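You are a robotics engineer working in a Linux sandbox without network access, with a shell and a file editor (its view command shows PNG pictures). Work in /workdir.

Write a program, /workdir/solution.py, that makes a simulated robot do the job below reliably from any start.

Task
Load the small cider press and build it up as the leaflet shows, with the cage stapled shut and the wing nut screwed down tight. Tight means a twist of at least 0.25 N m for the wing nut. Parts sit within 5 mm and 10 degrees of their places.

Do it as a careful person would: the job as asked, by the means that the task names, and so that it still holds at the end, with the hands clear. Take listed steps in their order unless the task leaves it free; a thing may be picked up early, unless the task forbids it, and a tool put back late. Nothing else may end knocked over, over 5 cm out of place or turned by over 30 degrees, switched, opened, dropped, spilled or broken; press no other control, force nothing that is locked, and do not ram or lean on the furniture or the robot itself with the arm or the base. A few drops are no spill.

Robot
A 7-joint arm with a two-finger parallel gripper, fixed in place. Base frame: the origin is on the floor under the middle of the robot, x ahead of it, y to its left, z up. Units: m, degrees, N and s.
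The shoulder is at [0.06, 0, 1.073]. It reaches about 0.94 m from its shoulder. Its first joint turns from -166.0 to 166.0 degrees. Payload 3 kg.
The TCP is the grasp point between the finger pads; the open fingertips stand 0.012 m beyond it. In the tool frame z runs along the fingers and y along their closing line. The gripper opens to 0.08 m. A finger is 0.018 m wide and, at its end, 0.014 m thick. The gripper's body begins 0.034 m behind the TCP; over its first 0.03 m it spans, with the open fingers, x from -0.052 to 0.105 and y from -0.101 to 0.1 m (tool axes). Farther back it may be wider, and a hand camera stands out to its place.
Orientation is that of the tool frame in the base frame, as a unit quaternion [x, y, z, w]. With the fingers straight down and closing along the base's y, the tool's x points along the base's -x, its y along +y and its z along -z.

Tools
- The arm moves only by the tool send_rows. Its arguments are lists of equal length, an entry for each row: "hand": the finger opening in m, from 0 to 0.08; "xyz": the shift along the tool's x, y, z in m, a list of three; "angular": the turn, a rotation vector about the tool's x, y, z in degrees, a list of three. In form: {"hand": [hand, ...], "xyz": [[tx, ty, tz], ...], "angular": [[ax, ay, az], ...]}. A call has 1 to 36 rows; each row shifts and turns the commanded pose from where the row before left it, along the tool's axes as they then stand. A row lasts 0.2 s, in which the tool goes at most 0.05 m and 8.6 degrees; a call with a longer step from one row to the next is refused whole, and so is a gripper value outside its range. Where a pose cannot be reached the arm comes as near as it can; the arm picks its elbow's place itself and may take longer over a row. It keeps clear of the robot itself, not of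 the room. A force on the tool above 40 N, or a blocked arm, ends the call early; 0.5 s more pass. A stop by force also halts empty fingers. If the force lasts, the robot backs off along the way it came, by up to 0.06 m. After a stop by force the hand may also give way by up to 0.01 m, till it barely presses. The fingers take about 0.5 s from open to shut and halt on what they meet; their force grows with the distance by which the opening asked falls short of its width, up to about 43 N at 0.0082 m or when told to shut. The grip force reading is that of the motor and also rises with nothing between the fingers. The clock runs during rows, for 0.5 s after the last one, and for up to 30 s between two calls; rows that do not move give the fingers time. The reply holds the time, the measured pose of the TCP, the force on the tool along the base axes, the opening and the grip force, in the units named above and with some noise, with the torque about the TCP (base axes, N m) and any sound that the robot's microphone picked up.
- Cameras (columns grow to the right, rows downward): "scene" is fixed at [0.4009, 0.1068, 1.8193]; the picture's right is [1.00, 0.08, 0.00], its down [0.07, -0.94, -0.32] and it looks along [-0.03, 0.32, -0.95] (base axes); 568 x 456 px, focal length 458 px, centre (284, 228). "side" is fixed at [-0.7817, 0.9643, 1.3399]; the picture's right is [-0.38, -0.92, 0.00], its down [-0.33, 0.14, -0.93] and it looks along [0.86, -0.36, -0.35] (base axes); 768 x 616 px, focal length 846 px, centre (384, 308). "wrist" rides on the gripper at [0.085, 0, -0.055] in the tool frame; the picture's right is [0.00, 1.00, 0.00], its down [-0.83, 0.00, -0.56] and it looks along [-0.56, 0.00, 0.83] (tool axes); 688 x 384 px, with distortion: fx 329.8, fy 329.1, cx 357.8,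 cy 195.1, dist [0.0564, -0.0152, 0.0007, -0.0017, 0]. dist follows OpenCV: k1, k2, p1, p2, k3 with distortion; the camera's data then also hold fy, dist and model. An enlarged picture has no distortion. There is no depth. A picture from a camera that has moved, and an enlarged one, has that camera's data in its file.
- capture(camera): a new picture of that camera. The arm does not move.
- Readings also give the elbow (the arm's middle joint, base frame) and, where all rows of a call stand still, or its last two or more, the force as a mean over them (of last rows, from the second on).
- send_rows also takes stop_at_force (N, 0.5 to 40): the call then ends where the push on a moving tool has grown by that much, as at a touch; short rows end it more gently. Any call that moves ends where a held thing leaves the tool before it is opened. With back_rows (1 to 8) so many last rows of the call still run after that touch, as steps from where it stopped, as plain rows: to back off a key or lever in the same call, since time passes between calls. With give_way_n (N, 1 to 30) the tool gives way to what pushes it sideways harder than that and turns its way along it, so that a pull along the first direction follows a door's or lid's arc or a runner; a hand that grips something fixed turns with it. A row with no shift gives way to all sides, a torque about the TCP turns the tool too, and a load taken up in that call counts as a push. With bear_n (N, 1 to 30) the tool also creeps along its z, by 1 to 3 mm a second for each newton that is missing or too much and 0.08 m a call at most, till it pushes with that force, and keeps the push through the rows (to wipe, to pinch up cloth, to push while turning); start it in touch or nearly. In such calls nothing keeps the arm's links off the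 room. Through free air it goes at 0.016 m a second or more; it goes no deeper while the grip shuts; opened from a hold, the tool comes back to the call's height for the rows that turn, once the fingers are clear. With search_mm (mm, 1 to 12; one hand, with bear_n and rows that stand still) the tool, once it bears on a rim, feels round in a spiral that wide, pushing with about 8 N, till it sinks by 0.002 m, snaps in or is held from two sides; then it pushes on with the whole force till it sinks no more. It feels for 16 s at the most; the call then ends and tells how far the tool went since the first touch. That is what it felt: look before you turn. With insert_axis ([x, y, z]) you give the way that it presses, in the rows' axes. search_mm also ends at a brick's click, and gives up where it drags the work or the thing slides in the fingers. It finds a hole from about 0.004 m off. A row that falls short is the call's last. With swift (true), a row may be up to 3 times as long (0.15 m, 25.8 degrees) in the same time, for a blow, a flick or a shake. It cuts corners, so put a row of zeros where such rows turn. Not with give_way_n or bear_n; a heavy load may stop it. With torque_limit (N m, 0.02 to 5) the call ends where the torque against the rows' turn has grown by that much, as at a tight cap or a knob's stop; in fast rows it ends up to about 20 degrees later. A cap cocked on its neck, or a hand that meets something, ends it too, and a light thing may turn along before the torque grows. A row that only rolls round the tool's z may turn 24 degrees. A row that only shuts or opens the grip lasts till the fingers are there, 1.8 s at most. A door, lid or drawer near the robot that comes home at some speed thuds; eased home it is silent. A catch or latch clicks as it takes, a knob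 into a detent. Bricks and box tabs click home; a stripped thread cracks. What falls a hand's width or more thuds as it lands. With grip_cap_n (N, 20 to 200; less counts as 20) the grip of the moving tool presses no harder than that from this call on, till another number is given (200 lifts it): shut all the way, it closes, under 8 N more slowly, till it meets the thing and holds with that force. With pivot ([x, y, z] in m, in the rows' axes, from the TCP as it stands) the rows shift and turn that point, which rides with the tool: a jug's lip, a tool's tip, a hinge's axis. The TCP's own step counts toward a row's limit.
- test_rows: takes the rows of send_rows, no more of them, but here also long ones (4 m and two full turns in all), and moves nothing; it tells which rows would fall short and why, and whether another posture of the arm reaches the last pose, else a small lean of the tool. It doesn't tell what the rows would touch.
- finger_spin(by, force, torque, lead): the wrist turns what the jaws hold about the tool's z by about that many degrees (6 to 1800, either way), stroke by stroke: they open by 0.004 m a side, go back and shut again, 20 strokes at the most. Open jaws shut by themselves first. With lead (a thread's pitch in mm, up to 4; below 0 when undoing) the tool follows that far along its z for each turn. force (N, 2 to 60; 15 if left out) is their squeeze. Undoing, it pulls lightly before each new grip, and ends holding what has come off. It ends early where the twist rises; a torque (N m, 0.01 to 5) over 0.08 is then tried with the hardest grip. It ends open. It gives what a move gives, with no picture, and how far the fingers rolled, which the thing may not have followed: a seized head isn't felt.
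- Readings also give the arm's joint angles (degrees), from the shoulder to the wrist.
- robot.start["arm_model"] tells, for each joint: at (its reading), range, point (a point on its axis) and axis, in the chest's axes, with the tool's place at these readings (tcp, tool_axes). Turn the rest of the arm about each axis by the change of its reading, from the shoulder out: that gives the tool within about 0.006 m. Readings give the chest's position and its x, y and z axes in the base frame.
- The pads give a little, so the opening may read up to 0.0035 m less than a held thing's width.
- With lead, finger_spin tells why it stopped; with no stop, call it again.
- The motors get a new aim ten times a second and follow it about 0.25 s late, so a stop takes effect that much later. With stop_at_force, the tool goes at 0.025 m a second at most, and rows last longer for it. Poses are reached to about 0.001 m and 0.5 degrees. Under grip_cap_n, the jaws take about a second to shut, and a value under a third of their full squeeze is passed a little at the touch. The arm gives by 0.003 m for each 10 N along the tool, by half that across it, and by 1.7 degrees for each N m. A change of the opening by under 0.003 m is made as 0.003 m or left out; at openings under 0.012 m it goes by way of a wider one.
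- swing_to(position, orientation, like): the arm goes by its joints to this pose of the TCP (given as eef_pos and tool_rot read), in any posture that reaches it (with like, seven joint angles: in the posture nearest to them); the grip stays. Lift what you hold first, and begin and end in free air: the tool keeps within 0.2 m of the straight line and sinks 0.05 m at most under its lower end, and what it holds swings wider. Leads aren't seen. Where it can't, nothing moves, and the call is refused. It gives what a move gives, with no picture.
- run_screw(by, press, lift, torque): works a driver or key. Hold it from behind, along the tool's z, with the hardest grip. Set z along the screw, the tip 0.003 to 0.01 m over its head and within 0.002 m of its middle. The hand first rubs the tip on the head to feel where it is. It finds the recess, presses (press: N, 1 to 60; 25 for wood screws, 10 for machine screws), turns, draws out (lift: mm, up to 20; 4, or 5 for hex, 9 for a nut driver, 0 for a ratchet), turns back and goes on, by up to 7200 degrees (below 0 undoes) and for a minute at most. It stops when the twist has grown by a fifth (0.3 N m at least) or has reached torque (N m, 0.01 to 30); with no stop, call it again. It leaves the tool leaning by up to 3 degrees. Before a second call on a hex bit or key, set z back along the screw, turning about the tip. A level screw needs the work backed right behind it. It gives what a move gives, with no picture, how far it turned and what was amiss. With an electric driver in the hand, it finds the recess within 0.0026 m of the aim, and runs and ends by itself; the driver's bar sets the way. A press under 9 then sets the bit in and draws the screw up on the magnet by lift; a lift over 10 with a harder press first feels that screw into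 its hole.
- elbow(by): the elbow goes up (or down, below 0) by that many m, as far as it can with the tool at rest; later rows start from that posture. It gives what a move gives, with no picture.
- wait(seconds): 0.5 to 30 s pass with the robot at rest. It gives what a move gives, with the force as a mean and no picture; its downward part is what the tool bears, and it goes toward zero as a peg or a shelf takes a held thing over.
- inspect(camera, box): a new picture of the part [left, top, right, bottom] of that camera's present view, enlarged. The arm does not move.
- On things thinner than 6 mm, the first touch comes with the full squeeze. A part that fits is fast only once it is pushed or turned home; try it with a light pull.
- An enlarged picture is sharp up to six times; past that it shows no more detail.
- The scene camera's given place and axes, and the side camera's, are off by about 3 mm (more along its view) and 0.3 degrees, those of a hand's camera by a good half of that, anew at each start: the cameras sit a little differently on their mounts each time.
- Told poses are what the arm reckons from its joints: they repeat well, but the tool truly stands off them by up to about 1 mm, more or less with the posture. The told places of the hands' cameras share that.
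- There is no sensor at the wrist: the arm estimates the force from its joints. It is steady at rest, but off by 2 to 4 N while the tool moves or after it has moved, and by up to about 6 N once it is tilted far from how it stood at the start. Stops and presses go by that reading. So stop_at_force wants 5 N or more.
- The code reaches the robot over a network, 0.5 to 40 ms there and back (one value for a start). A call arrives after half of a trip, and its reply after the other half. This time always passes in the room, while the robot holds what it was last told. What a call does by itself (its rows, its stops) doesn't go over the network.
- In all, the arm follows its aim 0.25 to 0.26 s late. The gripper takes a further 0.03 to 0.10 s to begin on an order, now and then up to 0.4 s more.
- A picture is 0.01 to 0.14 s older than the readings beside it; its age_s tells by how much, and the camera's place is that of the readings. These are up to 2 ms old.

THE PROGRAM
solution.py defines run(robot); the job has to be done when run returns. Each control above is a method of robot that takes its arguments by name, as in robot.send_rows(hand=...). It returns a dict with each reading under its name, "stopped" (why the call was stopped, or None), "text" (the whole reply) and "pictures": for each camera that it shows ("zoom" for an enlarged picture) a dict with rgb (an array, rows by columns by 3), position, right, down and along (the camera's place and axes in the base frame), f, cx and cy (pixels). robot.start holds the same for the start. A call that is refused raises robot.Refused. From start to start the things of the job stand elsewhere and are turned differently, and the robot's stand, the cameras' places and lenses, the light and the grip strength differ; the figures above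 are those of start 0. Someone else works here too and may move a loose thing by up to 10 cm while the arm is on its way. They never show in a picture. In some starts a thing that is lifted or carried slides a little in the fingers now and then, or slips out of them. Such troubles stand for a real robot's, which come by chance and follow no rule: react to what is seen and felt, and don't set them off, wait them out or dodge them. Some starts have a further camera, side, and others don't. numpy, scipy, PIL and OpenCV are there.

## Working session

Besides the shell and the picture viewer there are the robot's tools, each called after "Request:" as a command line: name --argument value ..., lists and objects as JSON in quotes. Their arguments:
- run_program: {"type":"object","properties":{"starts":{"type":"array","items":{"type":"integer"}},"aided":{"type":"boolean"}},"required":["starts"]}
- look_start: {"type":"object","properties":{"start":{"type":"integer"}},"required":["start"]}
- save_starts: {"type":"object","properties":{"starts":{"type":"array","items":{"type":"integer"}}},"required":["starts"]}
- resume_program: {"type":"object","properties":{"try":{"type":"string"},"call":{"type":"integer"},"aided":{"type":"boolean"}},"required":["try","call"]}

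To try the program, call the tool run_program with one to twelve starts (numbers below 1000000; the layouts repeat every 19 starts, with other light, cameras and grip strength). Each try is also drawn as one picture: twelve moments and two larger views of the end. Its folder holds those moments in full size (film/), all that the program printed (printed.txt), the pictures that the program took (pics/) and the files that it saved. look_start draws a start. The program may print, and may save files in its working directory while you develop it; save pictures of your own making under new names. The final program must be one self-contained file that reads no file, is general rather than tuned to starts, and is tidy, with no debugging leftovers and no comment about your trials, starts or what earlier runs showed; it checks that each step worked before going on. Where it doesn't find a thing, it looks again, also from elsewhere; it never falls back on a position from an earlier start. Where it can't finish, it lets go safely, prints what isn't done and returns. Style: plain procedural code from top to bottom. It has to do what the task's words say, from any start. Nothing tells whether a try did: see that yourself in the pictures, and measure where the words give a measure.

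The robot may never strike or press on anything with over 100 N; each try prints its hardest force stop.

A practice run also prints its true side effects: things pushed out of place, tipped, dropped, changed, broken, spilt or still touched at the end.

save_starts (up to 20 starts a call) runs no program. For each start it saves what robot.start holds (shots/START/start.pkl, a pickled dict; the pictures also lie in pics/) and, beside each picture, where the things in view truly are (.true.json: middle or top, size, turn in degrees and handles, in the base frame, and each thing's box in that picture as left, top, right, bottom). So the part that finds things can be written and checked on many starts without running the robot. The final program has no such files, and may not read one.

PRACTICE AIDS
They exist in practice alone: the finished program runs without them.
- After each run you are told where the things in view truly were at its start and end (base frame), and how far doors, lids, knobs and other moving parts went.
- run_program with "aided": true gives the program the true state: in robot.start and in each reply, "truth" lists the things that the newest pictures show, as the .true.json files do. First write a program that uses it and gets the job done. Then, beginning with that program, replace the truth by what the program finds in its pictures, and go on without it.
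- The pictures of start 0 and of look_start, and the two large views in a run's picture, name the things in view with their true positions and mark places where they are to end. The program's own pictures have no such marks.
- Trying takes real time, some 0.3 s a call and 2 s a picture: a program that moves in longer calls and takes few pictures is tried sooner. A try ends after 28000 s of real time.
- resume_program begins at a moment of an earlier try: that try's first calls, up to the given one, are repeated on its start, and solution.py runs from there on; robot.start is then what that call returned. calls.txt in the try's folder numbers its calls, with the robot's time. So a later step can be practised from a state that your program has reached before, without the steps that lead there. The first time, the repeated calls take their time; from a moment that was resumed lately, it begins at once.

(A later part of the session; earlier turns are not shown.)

```bash
cd /workdir && cat src/g_look.py src/h_handle.py
```

```text
# ---------------------------------------------------------------- looking

LOOSE = ('plate', 'bundle', 'bundle', 'holder', 'board', 'board', 'cage', 'cage', 'block', 'block', 'nut', 'staple', 'staple')


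def require(done, what):
    if not done:
        raise RuntimeError(what)


def scene_aim(w):
    lens = w['lens']['scene']
    return lens['position'] + lens['along'] * (BENCH - lens['position'][2]) / lens['along'][2]


def park(w):
    """Take the arm out of the scene camera's view of the bench."""
    middle = bearing(w['chain'], scene_aim(w))[0]
    azimuth = middle - 100 * (1 if middle > 0 else -1)
    return travel(w, tool_pose(apply(shift(*w['chain']['points'][0]) @ turn(z=azimuth), [0.42, 0, 0.08]), azimuth + 180))


def look_at(w, point, distance, choices):
    """Aim the wrist camera at a point, by the first of some (yaw from the robot's line, lean) that it can reach."""
    for yaw, lean in choices:
        tool = tool_pose([0, 0, 0], bearing(w['chain'], point)[0] + yaw, lean)
        tool[:3, 3] = point - apply(tool @ w['mount'], [0, 0, distance])
        if posture(w['chain'], tool) is not None and clearance(gripper(tool, 0.08), obstacles_of(w)) > 0.017 and travel(w, tool):
            return True
    return False


def staples_in(holder):
    return [holder @ shift(0, y * MM, 26 * MM) for y in (-28, 28)]


def measure_press(w):
    """Look at the press from three sides, to place it exactly and to learn how the wrist camera sits."""
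    shape, press, views = SHAPES['press'], w['press']['pose'], []
    for yaw in (90, 180, 270):
        if look_at(w, apply(press, [0, 0, 0.08]), 0.33, [(yaw, 15), (yaw, 0), (yaw + 0.3 * (180 - yaw), 0)]):
            views.append(wrist_view(w, apply(press, shape['corners'])))
    require(len(views) > 1, 'the press cannot be looked at')
    press = match_edges(views[1], shape, [press], shifts_within(0.018, MM))[0]
    w['mount_error']['wrist'], press = calibrate(views, press)
    require(min(edge_support(view, shape, press) for view in views) > 0.5, 'the press is not where it was seen')
    correction = shift(*(press - w['press']['pose'])[:3, 3])
    told = camera_pose(w['lens']['scene'])
    w['mount_error']['scene'] = inverse(told) @ correction @ told
    for thing in w['things']:
        thing['pose'] = correction @ thing['pose']
    w['press']['pose'] = press


def bench_view(w):
    park(w)
    return scene_view(w, scene_aim(w) + level(circle(0.62), 0))


def survey(w):
    """Find the press, the leaflet and the parts."""
    for _ in range(3):
        view = bench_view(w)
        press = find_press(view, w['chain'], scene_aim(w), 0.5)
        if press is not None:
            break
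    require(press is not None, 'the press is not to be seen')
    w.update(press=dict(kind='press', pose=press), edge=find_edge(view, press))
    w['things'] = [w['press'], dict(kind='leaflet', pose=find_leaflet(view, press)[1])]
    find_missing(w, view, press[:3, 3], 0.62, 0.3, False)
    w['bench'] = cv2.convexHull(np.float32(np.vstack([apply(pose, shape['corners']) for shape, pose in obstacles_of(w)])[:, :2]))
    measure_press(w)


def others_in_view(w, thing):
    """All that may hide a thing, with what the hand holds."""
    return obstacles_of(w, [thing]) + (carried(w, w['tool'])[3:] if thing is not w['held'] else [])


def refit(w, view, thing, reach=0.008):
    """Place a thing anew if the picture shows it near its last place. Returns how well it does, or 0."""
    shape, others = SHAPES[thing['kind']], others_in_view(w, thing)
    centre = shift(*middle_of(thing))
    turned = [centre @ turn(z=angle) @ inverse(centre) @ thing['pose'] for angle in (-6, -3, 0, 3, 6)]
    poses = [thing['pose'], *match_edges(view, shape, turned, shifts_within(reach, max(MM, reach / 14)), others, 2)]
    poses = [fit(view, shape, pose, others) for pose in poses]
    mark, pose = max(((edge_support(view, shape, pose, others), pose) for pose in poses), key=lambda f: f[0])
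    if mark < 0.45:
        return 0
    thing['pose'] = pose
    return mark


def shows(w, view, thing, least):
    """Whether a picture shows a thing, in shape and colour, close to where it is thought to be. It is placed anew if so."""
    return bool(refit(w, view, thing)) and evidence(view, thing['kind'], thing['pose'], others_in_view(w, thing)) > least


def find_near(w, view, thing):
    """Place a loose thing by a wrist picture, also if it has been moved. One that isn't in it is marked as lost."""
    last, others = thing['pose'], others_in_view(w, thing)
    mark = refit(w, view, thing, 0.008 if in_press(w, thing) else 0.025)
    if mark < 0.7 and on_bench(w, thing):
        found, pose = search(view, thing['kind'], apply(last, SHAPES[thing['kind']]['middle']), 0.14, others, [down_of(thing)])
        if found > max(0.5, 1.1 * evidence(view, thing['kind'], thing['pose'], others)):
            thing['pose'], mark = pose, found
    if thing['kind'] == 'plate':
        thing['pose'] = thing['pose'] @ turn(z=-yaw_of(inverse(last) @ thing['pose']) * (abs(last[2, 2]) > 0.9))
    thing['lost'] = not mark or (mark < 0.8 and evidence(view, thing['kind'], thing['pose'], others) < 0.2)
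    if thing['lost'] and thing['kind'] == 'staple' and not (fallen(thing) or in_press(w, thing)):
        for other in loose(w, ['holder', 'staple']):
            other['lost'] = True
    return not thing['lost']


def missing_kinds(w):
    kinds = list(LOOSE)
    for thing in w['things']:
        if thing['kind'] in kinds:
            kinds.remove(thing['kind'])
    return kinds


def find_missing(w, view, centre, reach, least=0.5, fallen_too=True):
    """Add the missing things that a picture shows: on the bench about a centre, in the staples' holder, or in the press."""
    w['things'] += find_parts(view, [kind for kind in missing_kinds(w) if kind != 'staple'], centre, reach, obstacles_of(w), least, fallen_too)
    seats = [('staple', pose) for holder in loose(w, ['holder']) for pose in staples_in(holder['pose'])]
    if view['camera'] == 'wrist':
        seats += [(kind, place) for kind in [k for k in ORDER if free_places(w, k)][:1] for place in free_places(w, kind)]
    for kind, seat in seats:
        thing = dict(kind=kind, pose=seat)
        taken = any(np.linalg.norm(middle_of(other) - middle_of(thing)) < 0.012 for other in loose(w, [kind]))
        if kind in missing_kinds(w) and not taken and shows(w, view, thing, 0.35):
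            w['things'].append(dict(thing, placed=kind != 'nut' and in_press(w, thing) and sits_at(thing, seat)))
    if fallen_too and 'holder' not in missing_kinds(w):
        w['things'] += find_parts(view, [kind for kind in missing_kinds(w) if kind == 'staple'], centre, reach, obstacles_of(w), least, True)


def forget(w, things):
    w['things'] = [thing for thing in w['things'] if not any(thing is other for other in things)]


def look_over(w, point, yaw, least=0.5):
    """Look for the missing things about a point with the wrist camera. One that fell may have pushed its neighbours."""
    if missing_kinds(w) and look_at(w, point, 0.3, product((yaw, yaw + 40, yaw - 40), (15, 0, -15))):
        view = wrist_view(w)
        near = [thing for thing in loose(w) if on_bench(w, thing) and np.linalg.norm(middle_of(thing) - point) < 0.1]
        forget(w, [thing for thing in near if not refit(w, view, thing, 0.025)])
        find_missing(w, view, point, 0.2, least)


def look_round(w):
    """Look for what is lost or missing: where it was, then with the scene camera, then all over the bench."""
    lost = [thing for thing in w['things'] if thing.get('lost')]
    rise(w, max(0.01, BENCH + 0.16 - w['aim'][2, 3]))
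    forget(w, lost)
    for yaw, thing in product((180, 270, 90), lost[:2]):
        look_over(w, middle_of(thing), yaw)
    for yaw, least in ((180, 0.5), (90, 0.3)):
        if missing_kinds(w):
            find_missing(w, bench_view(w), w['press']['pose'][:3, 3], 0.62, least)
        for x, y in product((0, 0.3, -0.3), (0, -0.2, 0.2)):
            look_over(w, apply(w['press']['pose'], [x, y, 0]), yaw, least + 0.1 * (least < 0.5))
    require(not missing_kinds(w), f"not found: {', '.join(missing_kinds(w))}")


def see_hold(w, view):
    """Find how the held part sits in the fingers. Returns whether the picture shows it there.

    Its distance from the camera is the least sure, so that is left as it was unless it has clearly changed.
    """
    held, tool = w['held'], view['tool']
    shape, last = SHAPES[held['kind']], tool @ held['in_hand']
    poses = [last]
    for _ in range(2):
        poses = [fit_motion(view, [(shape, pose)], tool, (5, 0.7, 5, 1.5, 8, 2)) @ pose for pose in poses]
        mark, best = max(((edge_support(view, shape, pose), pose) for pose in poses), key=lambda f: f[0] - apart(f[1], last)[1] / 150)
        if mark > 0.7:
            break
        slides = shifts_within(0.012, 1.5 * MM)[:, [0, 2, 1]] @ tool[:3, :3].T
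        poses = [best, *match_edges(view, shape, [tool @ turn(y=angle) @ held['in_hand'] for angle in range(-24, 25, 4)], slides, count=4),
                 *match_edges(view, shape, [last], slides)]
    steady = fit_motion(view, [(shape, last)], tool @ turn(y=-50), (5, 0.7, 0.03, 1.5, 8, 2)) @ last
    if apart(steady @ inverse(held['in_hand']), tool)[0] < 0.0018 and edge_support(view, shape, steady) > mark - 0.15:
        best = steady
    if mark > 0.4:
        held['in_hand'] = inverse(tool) @ best
    return mark > 0.4


def see_press(w, view, kind=None):
    """Move the press, with all that is in it, to where this picture shows it: the arm's own error differs with its posture.

    Then the parts of a kind in it, if one is given, are placed one by one.
    """
    group = [thing for thing in w['things'] if thing is w['press'] or thing.get('placed')]
    motion = fit_motion(view, [body(thing) for thing in group], w['press']['pose'], (0.5, 0.5, 0.01, 0.01, 0.01, 0.01),
                        carried(w, w['tool'])[3:], (1.5, 1, 0.7, 0.5))
    for thing in group:
        thing['pose'] = motion @ thing['pose']
    for thing in group:
        if thing['kind'] == kind:
            thing['pose'] = fit(view, *body(thing), others_in_view(w, thing), (0.5, 0.5, 0.01, 0.01, 0.01, 0.5), (1.5, 1, 0.7, 0.5))


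def sits_at(thing, place):
    middle = apply(place, SHAPES[thing['kind']]['middle'])
    turned = abs(wrap(yaw_of(thing['pose']) - yaw_of(place))) * (thing['kind'] != 'plate')
    most, angle = dict(bundle=(0.0055, 6), cage=(0.003, 2)).get(thing['kind'], (0.0036, 6))  # a bundle has yet to be pushed home
    return np.linalg.norm(middle_of(thing) - middle) < most and turned < angle


# ---------------------------------------------------------------- picking up and setting down

GRIP = dict(bundle=25)
RESTS_ON = dict(staple='cage', board='cage', block='board')
NUDGES = [(0, 0, 0), (0, 0, 0), (0, 1.5, 0), (0, -1.5, 0), (1.8, 0, 0), (-1.8, 0, 0)]
DOWN_WITHIN = dict(bundle=2, cage=1.5, staple=3.3, board=2, block=2.5, plate=3.3, nut=3.3)  # mm above its place, at the first try


def rise(w, height):
    """Go straight up, with care while the fingers are still beside something."""
    top = raised(w['aim'], height)
    return move(w, [raised(w['aim'], min(height, 0.025))], 0.006, stop_at_force=15) and (height <= 0.025 or move(w, [top], 0.02))


def holding(w):
    """Whether the fingers still hold their part. If they don't, it is taken as lost below them."""
    thing = w['held']
    if thing and (w['width'] < 0.4 * thing['grasp']['width'] or 'left the tool' in str(w['stopped'])):
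        pose = w['tool'] @ thing['in_hand']
        thing.update(pose=shift(*pose[:2, 3], BENCH) @ turn(z=yaw_of(pose)), lost=True)
        w.update(held=None, dropped=True)
        set_fingers(w, 0.03)
    return w['held'] is not None


def reach_for(w, pick):
    """Bring the open fingers round a part, looking twice on the way. Returns False if it has moved or something is in the way."""
    thing, planned = pick['thing'], tool_for(pick)
    if not travel(w, raised(planned, 0.07)):
        pick['grasp']['cost'] += 2
        return False
    set_fingers(w, pick['opening'])
    for height in (0.028, 0):
        if not find_near(w, wrist_view(w), thing):
            return False
        distance, angle = apart(planned, tool_for(pick))
        if distance > 0.007 or angle > 7:
            return False
        if not move(w, [raised(tool_for(pick), max(height, 0.022)), raised(tool_for(pick), height)], 0.005, stop_at_force=12):
            pick['grasp']['cost'] += 2
            thing['lost'] = w['dropped']
            return False
    settle(w)
    return True


def roll_block(block):
    """Take a block to lie a quarter turn further round: its 18 and 20 mm sides look alike, but the fingers tell them apart."""
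    x, y, z = down_of(block)
    rest = resting('block', (0, np.sign(y), 0) if abs(y) > 0.5 else UPRIGHT if abs(x) > 0.5 else (1, 0, 0))
    angle = yaw_of(block['pose'] @ inverse(rest)) + 90 if abs(y) > 0.5 else yaw_of(block['pose'] @ turn(z=90)) - 90
    block['pose'] = shift(*middle_of(block)[:2], BENCH) @ turn(z=angle) @ rest


def pick_up(w, pick):
    """Grip a part and lift it. Returns False, with empty fingers, if that fails."""
    thing, grasp = pick['thing'], pick['grasp']
    if reach_for(w, pick):
        set_fingers(w, 0, grip_cap_n=GRIP.get(thing['kind'], 200))
        if thing['kind'] == 'block' and w['dropped'] and (w['width'] > 0.0184) != (grasp['width'] > 0.019) and w['width'] > 0.015:
            roll_block(thing)
        elif abs(w['width'] - grasp['width']) < 0.005:
            thing.update(in_hand=inverse(w['tool']) @ gripped(thing, grasp, pick['skew']), grasp=grasp, placed=False)
            thing['in_hand'][1, 3] = inverse(grasp['pose'])[1, 3]
            w['held'] = thing
            way = [shift(*pick['aside'] * share) @ raised(w['aim'], 0.003) for share in (0, 1)]
            move(w, way + [raised(way[-1], 0.03)], 0.006)
            if holding(w):
                see_hold(w, wrist_view(w))
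            return holding(w)
        else:
            grasp['cost'] += 1
            thing['lost'] = True
        set_fingers(w, pick['opening'])
    rise(w, max(0.005, tool_for(pick)[2, 3] + 0.07 - w['aim'][2, 3]))
    return False


def adapted(w, kind, goal):
    """A part's goal in the press, made to suit the parts that it rests on as they were seen."""
    poses = [inverse(goal) @ thing['pose'] for thing in w['things'] if thing['kind'] == RESTS_ON.get(kind) and thing.get('placed')]
    if kind in ('staple', 'block'):
        x, y = (EYE_X, EYE_Y) if kind == 'staple' else (PLACES['block'][0], 25)
        ends = [min(apply(pose, np.array([[-x, y, 0], [x, y, 0]]) * MM), key=lambda p: abs(p[0])) for pose in poses]
        low, high = sorted(ends, key=lambda p: p[1])
        middle, (across, along, _) = (low + high) / 2, high - low
        return goal @ shift(middle[0], middle[1] * (kind == 'staple')) @ turn(z=-np.degrees(np.arctan2(across, along)))
    if kind == 'board':
        cage = min(poses, key=lambda pose: abs(yaw_of(pose)))
        return goal @ shift(0.7 * cage[0, 3], 0.5 * cage[1, 3] + 0.5 * MM)
    return set_down_pose(w, kind, goal)


def lower(w, goal_now, way, at_press):
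    """Carry the held part along a way in, to the pose that goal_now gives, till it bears.

    Where it bears too soon, it is lifted, looked at and tried again a little
    to one side. Returns whether it got all the way down.
    """
    thing = w['held']

    def tool_at(offset, nudge=(0, 0, 0)):
        goal = goal_now()
        return shift(*turn(z=yaw_of(goal))[:3, :3] @ np.add(offset, nudge) * MM) @ goal @ inverse(thing['in_hand'])

    for attempt, nudge in enumerate(NUDGES):
        for _ in range(3):
            if not (travel(w, tool_at(way[0])) and holding(w)):
                return False
            view = wrist_view(w)
            if not see_hold(w, view):
                return False
            if at_press:
                see_press(w, view, RESTS_ON.get(thing['kind']))
            distance, angle = apart(w['aim'], tool_at(way[0]))
            if distance < 0.006 and angle < 6:
                break
        top = tool_at(way[0])
        if clearance([(HAND, tool_at((0, 0, 0)))], obstacles_of(w)) < 0.001:
            return False
        if move(w, [tool_at(offset, nudge) for offset in way], 0.004, stop_at_force=10):
            settle(w)
            move(w, [tool_at((*way[-1][:2], -3), nudge)], 0.0025, stop_at_force=8)
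        if not holding(w):
            return False
        above = (w['tool'] - tool_at((0, 0, 0)))[2, 3]
        print(thing['kind'], 'down', round(above / MM, 1))
        if above < (DOWN_WITHIN[thing['kind']] + 0.3 * attempt + 3 * (not at_press)) * MM:
            if at_press and thing['kind'] == 'cage':
                move(w, [tool_at((0, 0, max(above, 0) / MM + 0.4))], 0.001, stop_at_force=8)
            return True
        move(w, [raised(w['aim'], 0.004), top], 0.005, stop_at_force=15)
    return False


def let_go(w, rolls=False):
    """Open the fingers and take the hand up, first drawing it back if the part is to roll over or lies above the fingers."""
    thing = w['held']
    thing['pose'], w['held'] = w['tool'] @ thing['in_hand'], None
    opening = roll_opening(thing['kind'], w['width']) if rolls else release_opening(w['width'])
    if rolls and bench_room(w['aim'], opening) < 0.001:
        send(w, [raised(w['aim'], 0.002 - bench_room(w['aim'], opening))])
    set_fingers(w, opening)
    if rolls:
        move(w, [w['aim'] @ shift(z=-DRAW_BACK)], 0.004, stop_at_force=12)
    elif thing['grasp']['pinch']:
        ways = [w['aim'] @ shift(z=-back) for back in (0, 0.01, 0.02, 0.03, 0.045)]
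        clear = [tool for tool in ways if column_room(gripper(tool, w['opening'] + 0.002), [body(thing)], 0.001, 0.001) >= 0.001]
        move(w, (clear + ways[-1:])[:1], 0.005, stop_at_force=12)
    rise(w, 0.07)


def put_at_edge(w, tool):
    """Stand the held bundle on the bench's edge. The lower finger feels for that edge, starting from a pose just beyond it."""
    thing = w['held']
    if not (travel(w, raised(tool, 0.09)) and holding(w)):
        return
    if move(w, [raised(tool, 0.005)], 0.006, stop_at_force=10) and not move(w, [w['aim'] @ shift(z=0.025)], 0.003, stop_at_force=7):
        free = w['aim'] @ shift(z=-0.001)
        move(w, [free, raised(free, -0.006)], 0.002, stop_at_force=6)
        if holding(w):
            thing.update(pose=w['tool'] @ thing['in_hand'], lost=True)
            w['held'] = None
            set_fingers(w, 0.075)
    move(w, [w['aim'] @ shift(z=-0.005 if holding(w) else -0.035)], 0.005, stop_at_force=12)
    rise(w, 0.09)


def put_on_bench(w, spot):
    """Set the held part down at a pose outside the press. Returns whether the hand is empty."""
    thing = w['held']
    if hangs_over(spot @ inverse(thing['in_hand'])):
        put_at_edge(w, spot @ inverse(thing['in_hand']))
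    elif lower(w, lambda: spot, WAYS_IN['staple'] if thing['kind'] == 'staple' else [(0, 0, 22), (0, 0, 6)], False):
        rolls = thing['grasp']['pinch'] and comes_to_rest(thing['kind'], -spot[2:3, :3])[0] @ -spot[2, :3] < 0.99
        let_go(w, rolls)
        thing.update(pose=spot, lost=rolls)
        if not rolls:
            find_near(w, wrist_view(w), thing)
    return not holding(w)


def push_out(w, thing):
    """Push a part that cannot be gripped where it lies into the open. Returns whether there is a way to."""
    push = plan_push(w, thing) if on_bench(w, thing) else None
    if push is None or not travel(w, raised(push[0], 0.09)):
        return False
    set_fingers(w, 0)
    if move(w, push[:1], 0.006, stop_at_force=10):
        move(w, push[1:], 0.005, stop_at_force=10)
        move(w, [shift(*0.004 * unit(push[0][:3, 3] - push[1][:3, 3])) @ w['aim']], 0.004)
    rise(w, 0.09)
    set_fingers(w, 0.03)
    thing['lost'] = w['dropped'] = True
    return True


def present_grasp(w):
    return dict(w['held']['grasp'], pose=inverse(w['held']['in_hand']))


def put_in_press(w):
    """Put the held part into a free place and see that it sits there. Returns whether the hand is empty."""
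    thing, kind, grasp = w['held'], w['held']['kind'], w['held']['grasp']
    distance, angle = apart(grasp['pose'], inverse(thing['in_hand']))
    held_by = grasp if distance < 0.003 and angle < 4.5 else present_grasp(w)
    goal = best_goal(w, thing, held_by, free_places(w, kind), state_of(w['chain'], w['aim'], w['joints']))[1]
    if goal is None:
        return False
    place = inverse(w['press']['pose']) @ goal
    if not lower(w, lambda: adapted(w, kind, w['press']['pose'] @ place), WAYS_IN[kind], True):
        grasp['cost'] += 1
        return not holding(w)
    let_go(w)
    thing.update(pose=adapted(w, kind, w['press']['pose'] @ place), placed=kind != 'nut')
    if kind == 'nut':
        return True
    view = wrist_view(w)
    see_press(w, view)
    thing['lost'] = not shows(w, view, thing, 0.18)
    thing['placed'] = not thing['lost'] and sits_at(thing, w['press']['pose'] @ place)
    error = inverse(w['press']['pose'] @ place) @ thing['pose']
    print(kind, thing['placed'], (error[:3, 3] / MM).round(1), round(yaw_of(error), 1))
    return True


# ---------------------------------------------------------------- the wing nut

PITCH, NUT_SEAT = 1.75 * MM, (FLOOR + 135) * MM
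TWIST = 0.6  # as the arm reads it; well over what is asked, since the reading is rough
LEAD = 30  # the fingers take the hub this far round towards the wings, which they push once the hub slips


def see_nut(w, nut):
    """Open the fingers wide of the wings and place the nut on the spindle. Returns how far it stands above the plate."""
    set_fingers(w, 0.068)
    view = wrist_view(w)
    see_press(w, view)
    shape, others = SHAPES['nut'], others_in_view(w, nut)
    black = (likeness(view, 'nut') - 0.3) * ~silhouette(view, view['hand'])
    poses = [shift(*w['press']['pose'][:2, 3], nut['pose'][2, 3]) @ turn(z=yaw_of(nut['pose']) + angle) for angle in range(-90, 90, 3)]
    pose = max(poses, key=lambda pose: black[silhouette(view, [(shape, pose)])].sum())
    nut['pose'] = fit(view, shape, pose, others, (0.3, 0.3, 2, 0.01, 0.01, 2), SPREADS[1:])
    nut['lost'] = edge_support(view, *body(nut), others) < 0.4
    return nut['pose'][2, 3] - BENCH - NUT_SEAT


def grip_nut(w, nut):
    """Roll the open hand back round the nut, to where a stroke begins, and close it. Returns whether it holds the hub."""
    back = (w['joints'][6] + yaw_of(w['aim']) - yaw_of(nut['pose']) + LEAD - FIRST_ROLL + 45) % 180 + FIRST_ROLL - 45 - w['joints'][6]
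    tool = tool_pose(apply(nut['pose'], [0, 0, 0.016]), yaw_of(w['aim']))
    send(w, [tool @ turn(z=angle) for angle in np.linspace(0, back, int(abs(back) / 22) + 2)])
    settle(w)
    set_fingers(w, 0)
    return abs(w['width'] - 0.026) < 0.005


def tighten(w, idle):
    """Turn on in small steps, reading the twist at rest. Returns whether the nut is tight."""
    for _ in range(10):
        send(w, [w['aim'] @ turn(z=2.5)] * 3)
        if w['moment'][2] - idle > TWIST:
            return True
    return False


def screw_down(w, nut):
    """Run the nut, which has been set on the spindle, down in half turns and tighten it."""
    point, idle, tight = apply(nut['pose'], [0, 0, 0.016]), [0.0], False
    tool = tool_pose(point, bearing(w['chain'], point)[0] + 225)
    require(travel(w, raised(tool, 0.05)), 'the wing nut cannot be reached')
    set_fingers(w, 0.068)
    move(w, [tool], 0.008, stop_at_force=12)
    for _ in range(26):
        gap = see_nut(w, nut)
        if tight or nut['lost']:
            break
        if not grip_nut(w, nut):
            continue
        in_hand, near = inverse(w['tool']) @ nut['pose'], gap < 0.0014
        start = raised(w['aim'], -0.001 if gap > 0.0095 else 0)  # a light push, for the thread to take
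        angles = np.arange(0, LAST_ROLL - w['joints'][6], 5 if near else 15)[1:]
        if send(w, [start @ turn(z=angle) @ shift(z=PITCH * angle / 360) for angle in angles], torque_limit=0.45):
            idle.append(w['moment'][2])
        elif gap < 0.003:
            tight = tighten(w, np.median(idle))
        nut['pose'] = w['tool'] @ in_hand
    nut['placed'] = tight and gap < 0.002 and not nut['lost']
    rise(w, 0.07)
    require(nut['placed'] or nut['lost'], 'the wing nut is not tight')
```

```bash
cd /workdir && cat src/e_find.py && cat dev/trace.py
```

```text
# ---------------------------------------------------------------- finding things

# Log red/green, log green/blue and log green of each thing against the bench's wood: the mean and the spread.
COLOURS = {
    'press': ((0.75, -0.1, -0.8), (0.25, 0.12, 0.5)), 'plate': ((0.73, -0.12, -0.75), (0.22, 0.1, 0.4)),
    'leaflet': ((-0.19, -0.22, 0.5), (0.07, 0.08, 0.5)), 'nut': ((-0.2, -0.25, -1.1), (0.11, 0.13, 0.5)),
    'bundle': ((-0.02, 0.25, 0.42), (0.06, 0.07, 0.35)), 'cage': ((0.12, 0.13, -0.2), (0.08, 0.13, 0.5)),
    'block': ((0.21, 0.07, -0.38), (0.075, 0.1, 0.4)), 'board': ((0.065, 0.14, 0.1), (0.06, 0.06, 0.45)),
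    'holder': ((0.02, 0.12, 0.37), (0.055, 0.06, 0.3)), 'staple': ((0.05, 0.63, 0.15), (0.11, 0.2, 0.6)),
    'bench': ((0, 0.02, 0), (0.08, 0.08, 0.6)), 'iron': ((-0.2, -0.25, -1.15), (0.15, 0.18, 0.6)),
}
# How a part that has fallen over may lie: the direction of its frame that then points down.
DOWNS = dict(bundle=[(0, -1, 0), (0, 1, 0)], cage=[(0, 1, 0), (0, -1, 0)], staple=[(1, 0, 0), (0, 1, 0)],
             board=[(0, 0, 1), (0, 0.73, 0.68), (0, -0.92, 0.4)], block=[(1, 0, 0), (0, 1, 0)], plate=[(0, 0, 1), (1, 0, 0)],
             nut=[(0.3, 1, 0), (0, 1, 0), (-0.3, 1, 0), (0, 0.67, 0.74)])
FARTHEST = 1.02  # nothing farther from the robot's middle could be reached
SYMMETRY = dict(plate=10, nut=180, block=180, holder=180, staple=180)


def likeness(view, kind):
    """From 0 to 1, how much each pixel has the colour of a kind of thing."""
    if 'tones' not in view:
        tones = view['log'] @ np.float32([[1, 0, 0], [-1, 1, 1], [0, -1, 0]])
        some = tones[::4, ::4].reshape(-1, 3)
        wood = some[(some[:, 0] > 0) & (some[:, 0] < 0.4) & (some[:, 1] > 0.12) & (some[:, 1] < 0.45)]
        view['tones'] = tones - np.median(wood if len(wood) > 50 else some, axis=0)
    mean, spread = np.float32(COLOURS[kind])
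    return np.exp(-0.5 * (((view['tones'] - mean) / spread) ** 2).sum(2))


def bench_mask(view):
    """The hull of the largest wooden face in a picture."""
    wood = cv2.morphologyEx((likeness(view, 'bench') > 0.3).astype(np.uint8), cv2.MORPH_OPEN, np.ones((7, 7)))
    outlines = cv2.findContours(wood, cv2.RETR_EXTERNAL, cv2.CHAIN_APPROX_SIMPLE)[0]
    if view['camera'] == 'wrist' or not outlines:
        return np.ones_like(wood)
    return cv2.dilate(cv2.fillConvexPoly(wood * 0, cv2.convexHull(max(outlines, key=cv2.contourArea)), 1), np.ones((15, 15)))


def silhouette(view, bodies):
    """The pixels that some bodies cover, as far as they lie ahead of the camera."""
    mask = np.zeros(view['rgb'].shape[:2], np.uint8)
    for points in (apply(pose, solid) for shape, pose in bodies for solid in shape['solids']):
        depths = (points - view['pose'][:3, 3]) @ view['pose'][:3, 2] - 0.02
        ahead, behind = np.flatnonzero(depths > 0)[:, None], depths <= 0
        cuts = points[ahead] + (points[behind] - points[ahead]) * (depths[ahead] / (depths[ahead] - depths[behind]))[..., None]
        if len(ahead):
            pixels = project(view, np.vstack([points[~behind], *cuts]))
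            cv2.fillConvexPoly(mask, cv2.convexHull(np.clip(pixels, -30000, 30000).astype(np.int32)), 1)
    return mask > 0


def sample(image, pixels):
    return cv2.remap(image, (pixels - 0.5).astype(np.float32), None, cv2.INTER_LINEAR)


def edge_field(view):
    """The direction of the edges as a doubled angle, near 1 in length where they are strong."""
    if 'field' not in view:
        slope = (cv2.Sobel(view['log'], -1, 1, 0) + 1j * cv2.Sobel(view['log'], -1, 0, 1)) / 8
        field = (slope ** 2).sum(2) / ((np.abs(slope) ** 2).sum(2) + 0.045 ** 2)
        blur = 1.3 * max(1, pixels_per_mm(view, on_level(view, view['centre'], BENCH + 0.03)[0]))
        view['field'] = cv2.GaussianBlur(np.dstack([field.real, field.imag]).astype(np.float32), (0, 0), blur)
    return view['field']


def grid(reach, step):
    line = np.arange(-reach, reach + step / 2, step)
    return np.stack([*np.meshgrid(line, line), np.zeros((len(line), len(line)))], axis=2)


def shifts_within(reach, step):
    return grid(reach, step).reshape(-1, 3)


def colour_spots(view, kind, centre, reach, others, count, height=None):
    """The places on the bench, about a centre, that have most of a thing's colour."""
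    shape, step = SHAPES[kind], 4 * MM
    points = grid(reach, step) + [*centre[:2], BENCH + (0.7 * shape['high'][2] if height is None else height)]
    free, pixels = bench_mask(view) * ~silhouette(view, [*others, *view['hand']]), project(view, points)
    colour, edges = (cv2.GaussianBlur(sample(image * free, pixels), (0, 0), 0.25 * shape['radius'] / step)
                     for image in (likeness(view, kind), np.linalg.norm(edge_field(view), axis=2) ** 2))
    amount = colour * np.sqrt(edges) * (np.linalg.norm(points[..., :2], axis=2) < FARTHEST)
    spots = []
    while len(spots) < count and amount.max() > 0.01:
        spots.append(points.reshape(-1, 3)[amount.argmax()])
        amount[np.linalg.norm(points - spots[-1], axis=2) < 0.7 * shape['radius']] = 0
    return spots


def match_edges(view, shape, poses, shifts, others=(), count=1):
    """Of all the poses with all the shifts, the few that lay most of a shape's edges on the picture's."""
    found, covered = [], silhouette(view, [*others, *view['hand']]).astype(np.float32)
    for pose in poses:
        points, _, normals, outline = seen_edges(view, shape, pose, most=220)
        if len(points) > 10:
            pixels = project(view, shifts[:, None] + points)
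            doubled = np.c_[normals[:, 0] ** 2 - normals[:, 1] ** 2, 2 * normals.prod(1)] * (0.5 + outline[:, None])
            field = sample(edge_field(view), pixels) * (1 - sample(covered, pixels))[..., None]
            marks = np.einsum('spk,pk->s', field, doubled) / (0.5 + outline).sum()
            found.append((marks.max(), shift(*shifts[marks.argmax()]) @ pose))
    return [pose for _, pose in sorted(found, key=lambda f: -f[0])[:count]]


def evidence(view, kind, pose, others=()):
    """From 0 to 1, how well a picture bears out a thing at a pose, by its outlines and its colour."""
    shape = SHAPES[kind]
    pixels, eye = np.argwhere(silhouette(view, [(shape, pose)]).T) + 0.5, view['pose'][:3, 3]
    pixels = pixels[::1 + len(pixels) // 400]
    distance = np.linalg.norm(apply(pose, shape['middle']) - eye) - 0.4 * shape['radius']
    points = eye + distance * unit(on_level(view, pixels, BENCH) - eye)
    seen = ~np.any([hidden(points, eye, *other) for other in [*others, *view['hand']]] + [np.zeros(len(points))], axis=0)
    if seen.sum() < max(30, 0.3 * len(seen)):
        return 0.0
    colour = sample(likeness(view, kind), pixels[None, seen]).mean() / (0.3 if kind == 'holder' else 0.4)
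    mark = edge_support(view, shape, pose, others) * min(1, colour)
    if kind == 'cage':
        eyes = apply(pose, np.vstack([level(circle(5.4, x, EYE_Y, 12), EYE_TOP) for x in (-EYE_X, EYE_X)]) * MM)
        mark *= 0.6 + sample(likeness(view, 'iron'), project(view, eyes)[None]).mean()
    return mark


def search(view, kind, centre, reach, others, downs):
    """Where a thing of a kind most likely lies on the bench about a centre, in one of some attitudes: (evidence, pose)."""
    shape = SHAPES[kind]
    shifts = shifts_within(0.45 * shape['radius'] + 0.006, 2.5 * MM)
    best = 0.0, None
    for spot in colour_spots(view, kind, centre, reach, others, 5):
        for down in downs:
            upright = down[2] < -0.9
            turns = np.arange(0, SYMMETRY.get(kind, 360) if upright or kind == 'block' else 360, np.clip(0.4 / shape['radius'], 6, 10))
            poses = [shift(*spot[:2], BENCH) @ turn(z=angle) @ resting(kind, down) for angle in turns]
            poses = [fit(view, shape, pose, others) for pose in match_edges(view, shape, poses, shifts, others, 3)]
            if kind == 'cage' and upright and poses:
                poses += [fit(view, shape, poses[0] @ turn(z=angle), others) for angle in SLAT_ANGLES[[2, 3, 5, 6]]]
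            found = [(evidence(view, kind, pose, others) * (1 if upright else 0.95), pose)
                     for pose in poses if clearance([(shape, pose)], others, 0) > -0.006]
            best = max([best, *found], key=lambda f: f[0])
        if best[0] > 0.6:
            break
    return best


def find_parts(view, kinds, centre, reach, others, least, fallen_too):
    """Find things of these kinds. The surest are taken first, so that they don't distract from the rest."""
    found, missing = [], list(kinds)
    for needed in np.arange(0.5, least - 0.01, -0.1):
        for kind in list(missing):
            downs = [UPRIGHT] * (kind != 'staple') + DOWNS.get(kind, []) * fallen_too
            mark, pose = search(view, kind, centre, reach, others + [body(thing) for thing in found], downs)
            if mark > needed:
                found.append(dict(kind=kind, pose=pose))
                missing.remove(kind)
    return found


def find_press(view, chain, centre, reach):
    """The press by its red tray, with its spout on the robot's side; None if the picture doesn't show it."""
    shape = SHAPES['press']
    for spot in colour_spots(view, 'press', centre, reach, [], 1, FLOOR * MM):
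        poses = [shift(*spot[:2], BENCH) @ turn(z=angle) for angle in bearing(chain, spot)[0] - 90 + np.arange(-88, 89, 4)]
        pose = match_edges(view, shape, poses, shifts_within(0.02, 2.5 * MM))[0]
        pose = fit(view, shape, pose)
        if evidence(view, 'press', pose) > 0.2:
            return pose
    return None


def find_edge(view, press):
    """How far before the press the bench ends."""
    distances = np.arange(0.12, 0.45, 0.002)
    points = np.array([[[x, -y, 0] for x in np.linspace(-0.4, 0.4, 80)] for y in distances])
    wood = np.median(sample(likeness(view, 'bench'), project(view, apply(press, points))), axis=1)
    return distances[np.cumsum(wood - wood[:20].mean() / 2).argmax()]


def find_leaflet(view, press):
    """The leaflet that stands behind the press: (evidence, pose)."""
    shape, paper = SHAPES['leaflet'], cv2.GaussianBlur(likeness(view, 'leaflet'), (0, 0), 2)
    along, up = np.linspace(-0.2, 0.2, 30), np.linspace(0.05, 0.6, 8)
    inside = np.vstack([level(np.c_[along, 0 * along + 0.006], 0.012), *[np.outer(up, [0, 0.135, 0.27]) + [x, 0, 0] for x in (-0.203, 0.203)]])
    outside = np.vstack([level(np.c_[along, 0 * along - 0.008], 0), *[np.outer(up, [0, 0.135, 0.27]) + [x, 0, 0] for x in (-0.219, 0.219)]])
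    shifts = grid(0.3, 5 * MM)[40:100].reshape(-1, 3) @ press[:3, :3].T
    found = []
    for angle in range(-30, 31, 2):
        pose = press @ shift(y=0.2) @ turn(z=angle)
        marks = sum(sign * sample(paper, project(view, shifts[:, None] + apply(pose, points))).mean(1)
                    for sign, points in ((1, inside), (-1, outside)))
        found.append((marks.max(), shift(*shifts[marks.argmax()]) @ pose))
    mark, pose = max(found, key=lambda f: f[0])
    return mark, fit(view, shape, pose, spreads=(4, 3, 2))


# ---- development trace (not part of the final program)
import pickle as _pk, time as _tm, os as _os, traceback as _tb
_log = open('log.txt', 'w', buffering=1); _T0 = _tm.time(); _S = dict(n=0, v=0, w=None, depth=0)
np.set_printoptions(precision=2, suppress=True, linewidth=200)
def _L(*a): print(f"[{_S['n']} {_tm.time() - _T0:.0f}s]", *a, file=_log)
_print = print
def print(*a, **k):
    if 'file' in k: return _print(*a, **k)
    _L('PRINT', *a)
    if a[0] not in ORDER: _print(*a, **k)
def _d(a, b):
    e = inverse(a) @ b; return f"{np.round(e[:3, 3] / MM, 1)} {np.round(rotation_of(e), 1)}"
class _Rob:
    def __init__(s, r): s.r = r; s.start = r.start; s.Refused = r.Refused
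    def __getattr__(s, name):
        def f(**k):
            _S['n'] += 1; out = getattr(s.r, name)(**k)
            if out.get('truth'): _S['truth'] = out['truth']
            if name not in ('inspect', 'capture'):
                t = out['text']; extra = [l for l in t.split('\n') if l.split(':')[0] not in ('time_s', 'eef_pos', 'tool_rot', 'force', 'moment', 'grip_width', 'gripper_force', 'joint angles', 'elbow', 'chest position', 'chest axes', 'mean force', "joints allow a turn about the tool's z of")]
                extra = [l.split('; the commanded')[0][:150] for l in extra if not l.startswith(('stops so far', 'hardest press'))]
                if extra: _L('  !', name, {a: b for a, b in k.items() if a not in ('hand', 'xyz', 'angular')}, extra)
                _S['t'] = out.get('time_s')
            return out
        return f
def _state(w): return {k: v for k, v in w.items() if k not in ('robot', 'grasps')}
def _wrap(name, before=None, after=None):
    g = globals()
    if name not in g: return
    f = g[name]
    def h(*a, **k):
        c = before(*a, **k) if before else None
        r = f(*a, **k)
        if after: after(r, c, *a, **k)
        return r
    g[name] = h
def _keep(r, c, w, *a, **k):
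    _S['v'] += 1; r['id'] = _S['v']
    d = {k: v for k, v in r.items() if k not in ('log', 'hand', 'rgb')}; d['width'] = w['width']
    d['things'] = [dict(t) for t in w['things']]; d['held'] = [i for i, t in enumerate(w['things']) if t is w['held']]
    d['png'] = cv2.imencode('.png', r['rgb'])[1]; _pk.dump(d, open(f"v{_S['v']:03d}.pkl", 'wb'))
_wrap('wrist_view', None, _keep); _wrap('scene_view', None, _keep)
_wrap('refit', lambda w, v, t, *a, **k: t['pose'], lambda r, c, w, v, t, *a, **k: _L('refit', 'v%d' % v['id'], t['kind'], round(r, 2), _d(c, t['pose'])))
_wrap('see_hold', lambda w, v: w['held']['in_hand'], lambda r, c, w, v: _L('hold', 'v%d' % v['id'], r, _d(np.eye(4), w['held']['in_hand'] @ inverse(c)), round(edge_support(v, SHAPES[w['held']['kind']], v['tool'] @ w['held']['in_hand']), 2), 'w', w['width']))
_wrap('see_press', lambda w, v, k=None: [(t, t['pose']) for t in w['things'] if t is w['press'] or (t['kind'] == k and t.get('placed'))], lambda r, c, w, v, k=None: _L('press', 'v%d' % v['id'], [_d(p, t['pose']) for t, p in c]))
_wrap('travel', None, lambda r, c, w, *a, **k: r or _pk.dump((_state(w), a), open(f"fail{_S['n']:03d}.pkl", 'wb')) or _L('travel failed', w['joints'], _d(a[0], w['tool'])))
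def _snap(w, tag): _pk.dump(_state(w), open(f"w{_S['n']:03d}.pkl", 'wb')); _L('==', tag, 't', _S.get('t'))
_wrap('pick_up', lambda w, p: _snap(w, f"pick {p['thing']['kind']} {middle_of(p['thing']).round(3).tolist()} at {(p['grasp']['pose'][:3, 3] / MM).round()} lean {p['grasp']['lean']} skew {p['skew']} cost {p['cost']:.1f} aside {p['aside'] / MM}"))
_wrap('send', None, lambda r, c, w, poses, opening=None, **k: _L('  . %d rows' % len(poses), 'err', ((w['tool'] - poses[-1])[:3, 3] / MM).round(1), round(apart(w['tool'], poses[-1])[1], 1), 'z %.1f' % ((w['tool'][2, 3] - BENCH) / MM), 'F', w['force'], 'M', w['moment'], 'w', w['width'], 'q', w['joints'].round().astype(int)))
_wrap('set_elbow', lambda w: (_S['n'], w['joints']), lambda r, c, w: _S['n'] > c[0] and _L('  . elbow', c[1].round().astype(int), w['joints'].round().astype(int), _d(w['aim'], w['tool'])))
_wrap('screw_down', lambda w, *a: _snap(w, 'screw'))
_wrap('see_nut', None, lambda r, c, w, nut: _L('nut gap', round(r / MM, 1), round(yaw_of(nut['pose']))))
_wrap('tighten', None, lambda r, c, w, idle: _L('tighten', r, idle))
_wrap('look_round', lambda w: _snap(w, 'look round %s' % [t['kind'] for t in w['things'] if t.get('lost')]))
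_wrap('find_missing', lambda w, *a: len(w['things']), lambda r, c, w, v, *a: c > 2 and _L('found', 'v%d' % v['id'], [(t['kind'], middle_of(t).round(3).tolist(), round(yaw_of(t['pose'])), t.get('placed')) for t in w['things'][c:]]))
_wrap('put_on_bench', lambda w, spot: _L('== bench', spot[:2, 3]))
_wrap('measure_press', None, lambda r, c, w: _L('survey', [t['kind'][:2] for t in w['things']], 'mount', _d(np.eye(4), w['mount_error']['wrist'])))
_run = run
def run(robot):
    try: _run(_Rob(robot))
    except Exception: _L(_tb.format_exc()); raise
    _L('end', _S.get('t'))
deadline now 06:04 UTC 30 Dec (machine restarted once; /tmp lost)
```

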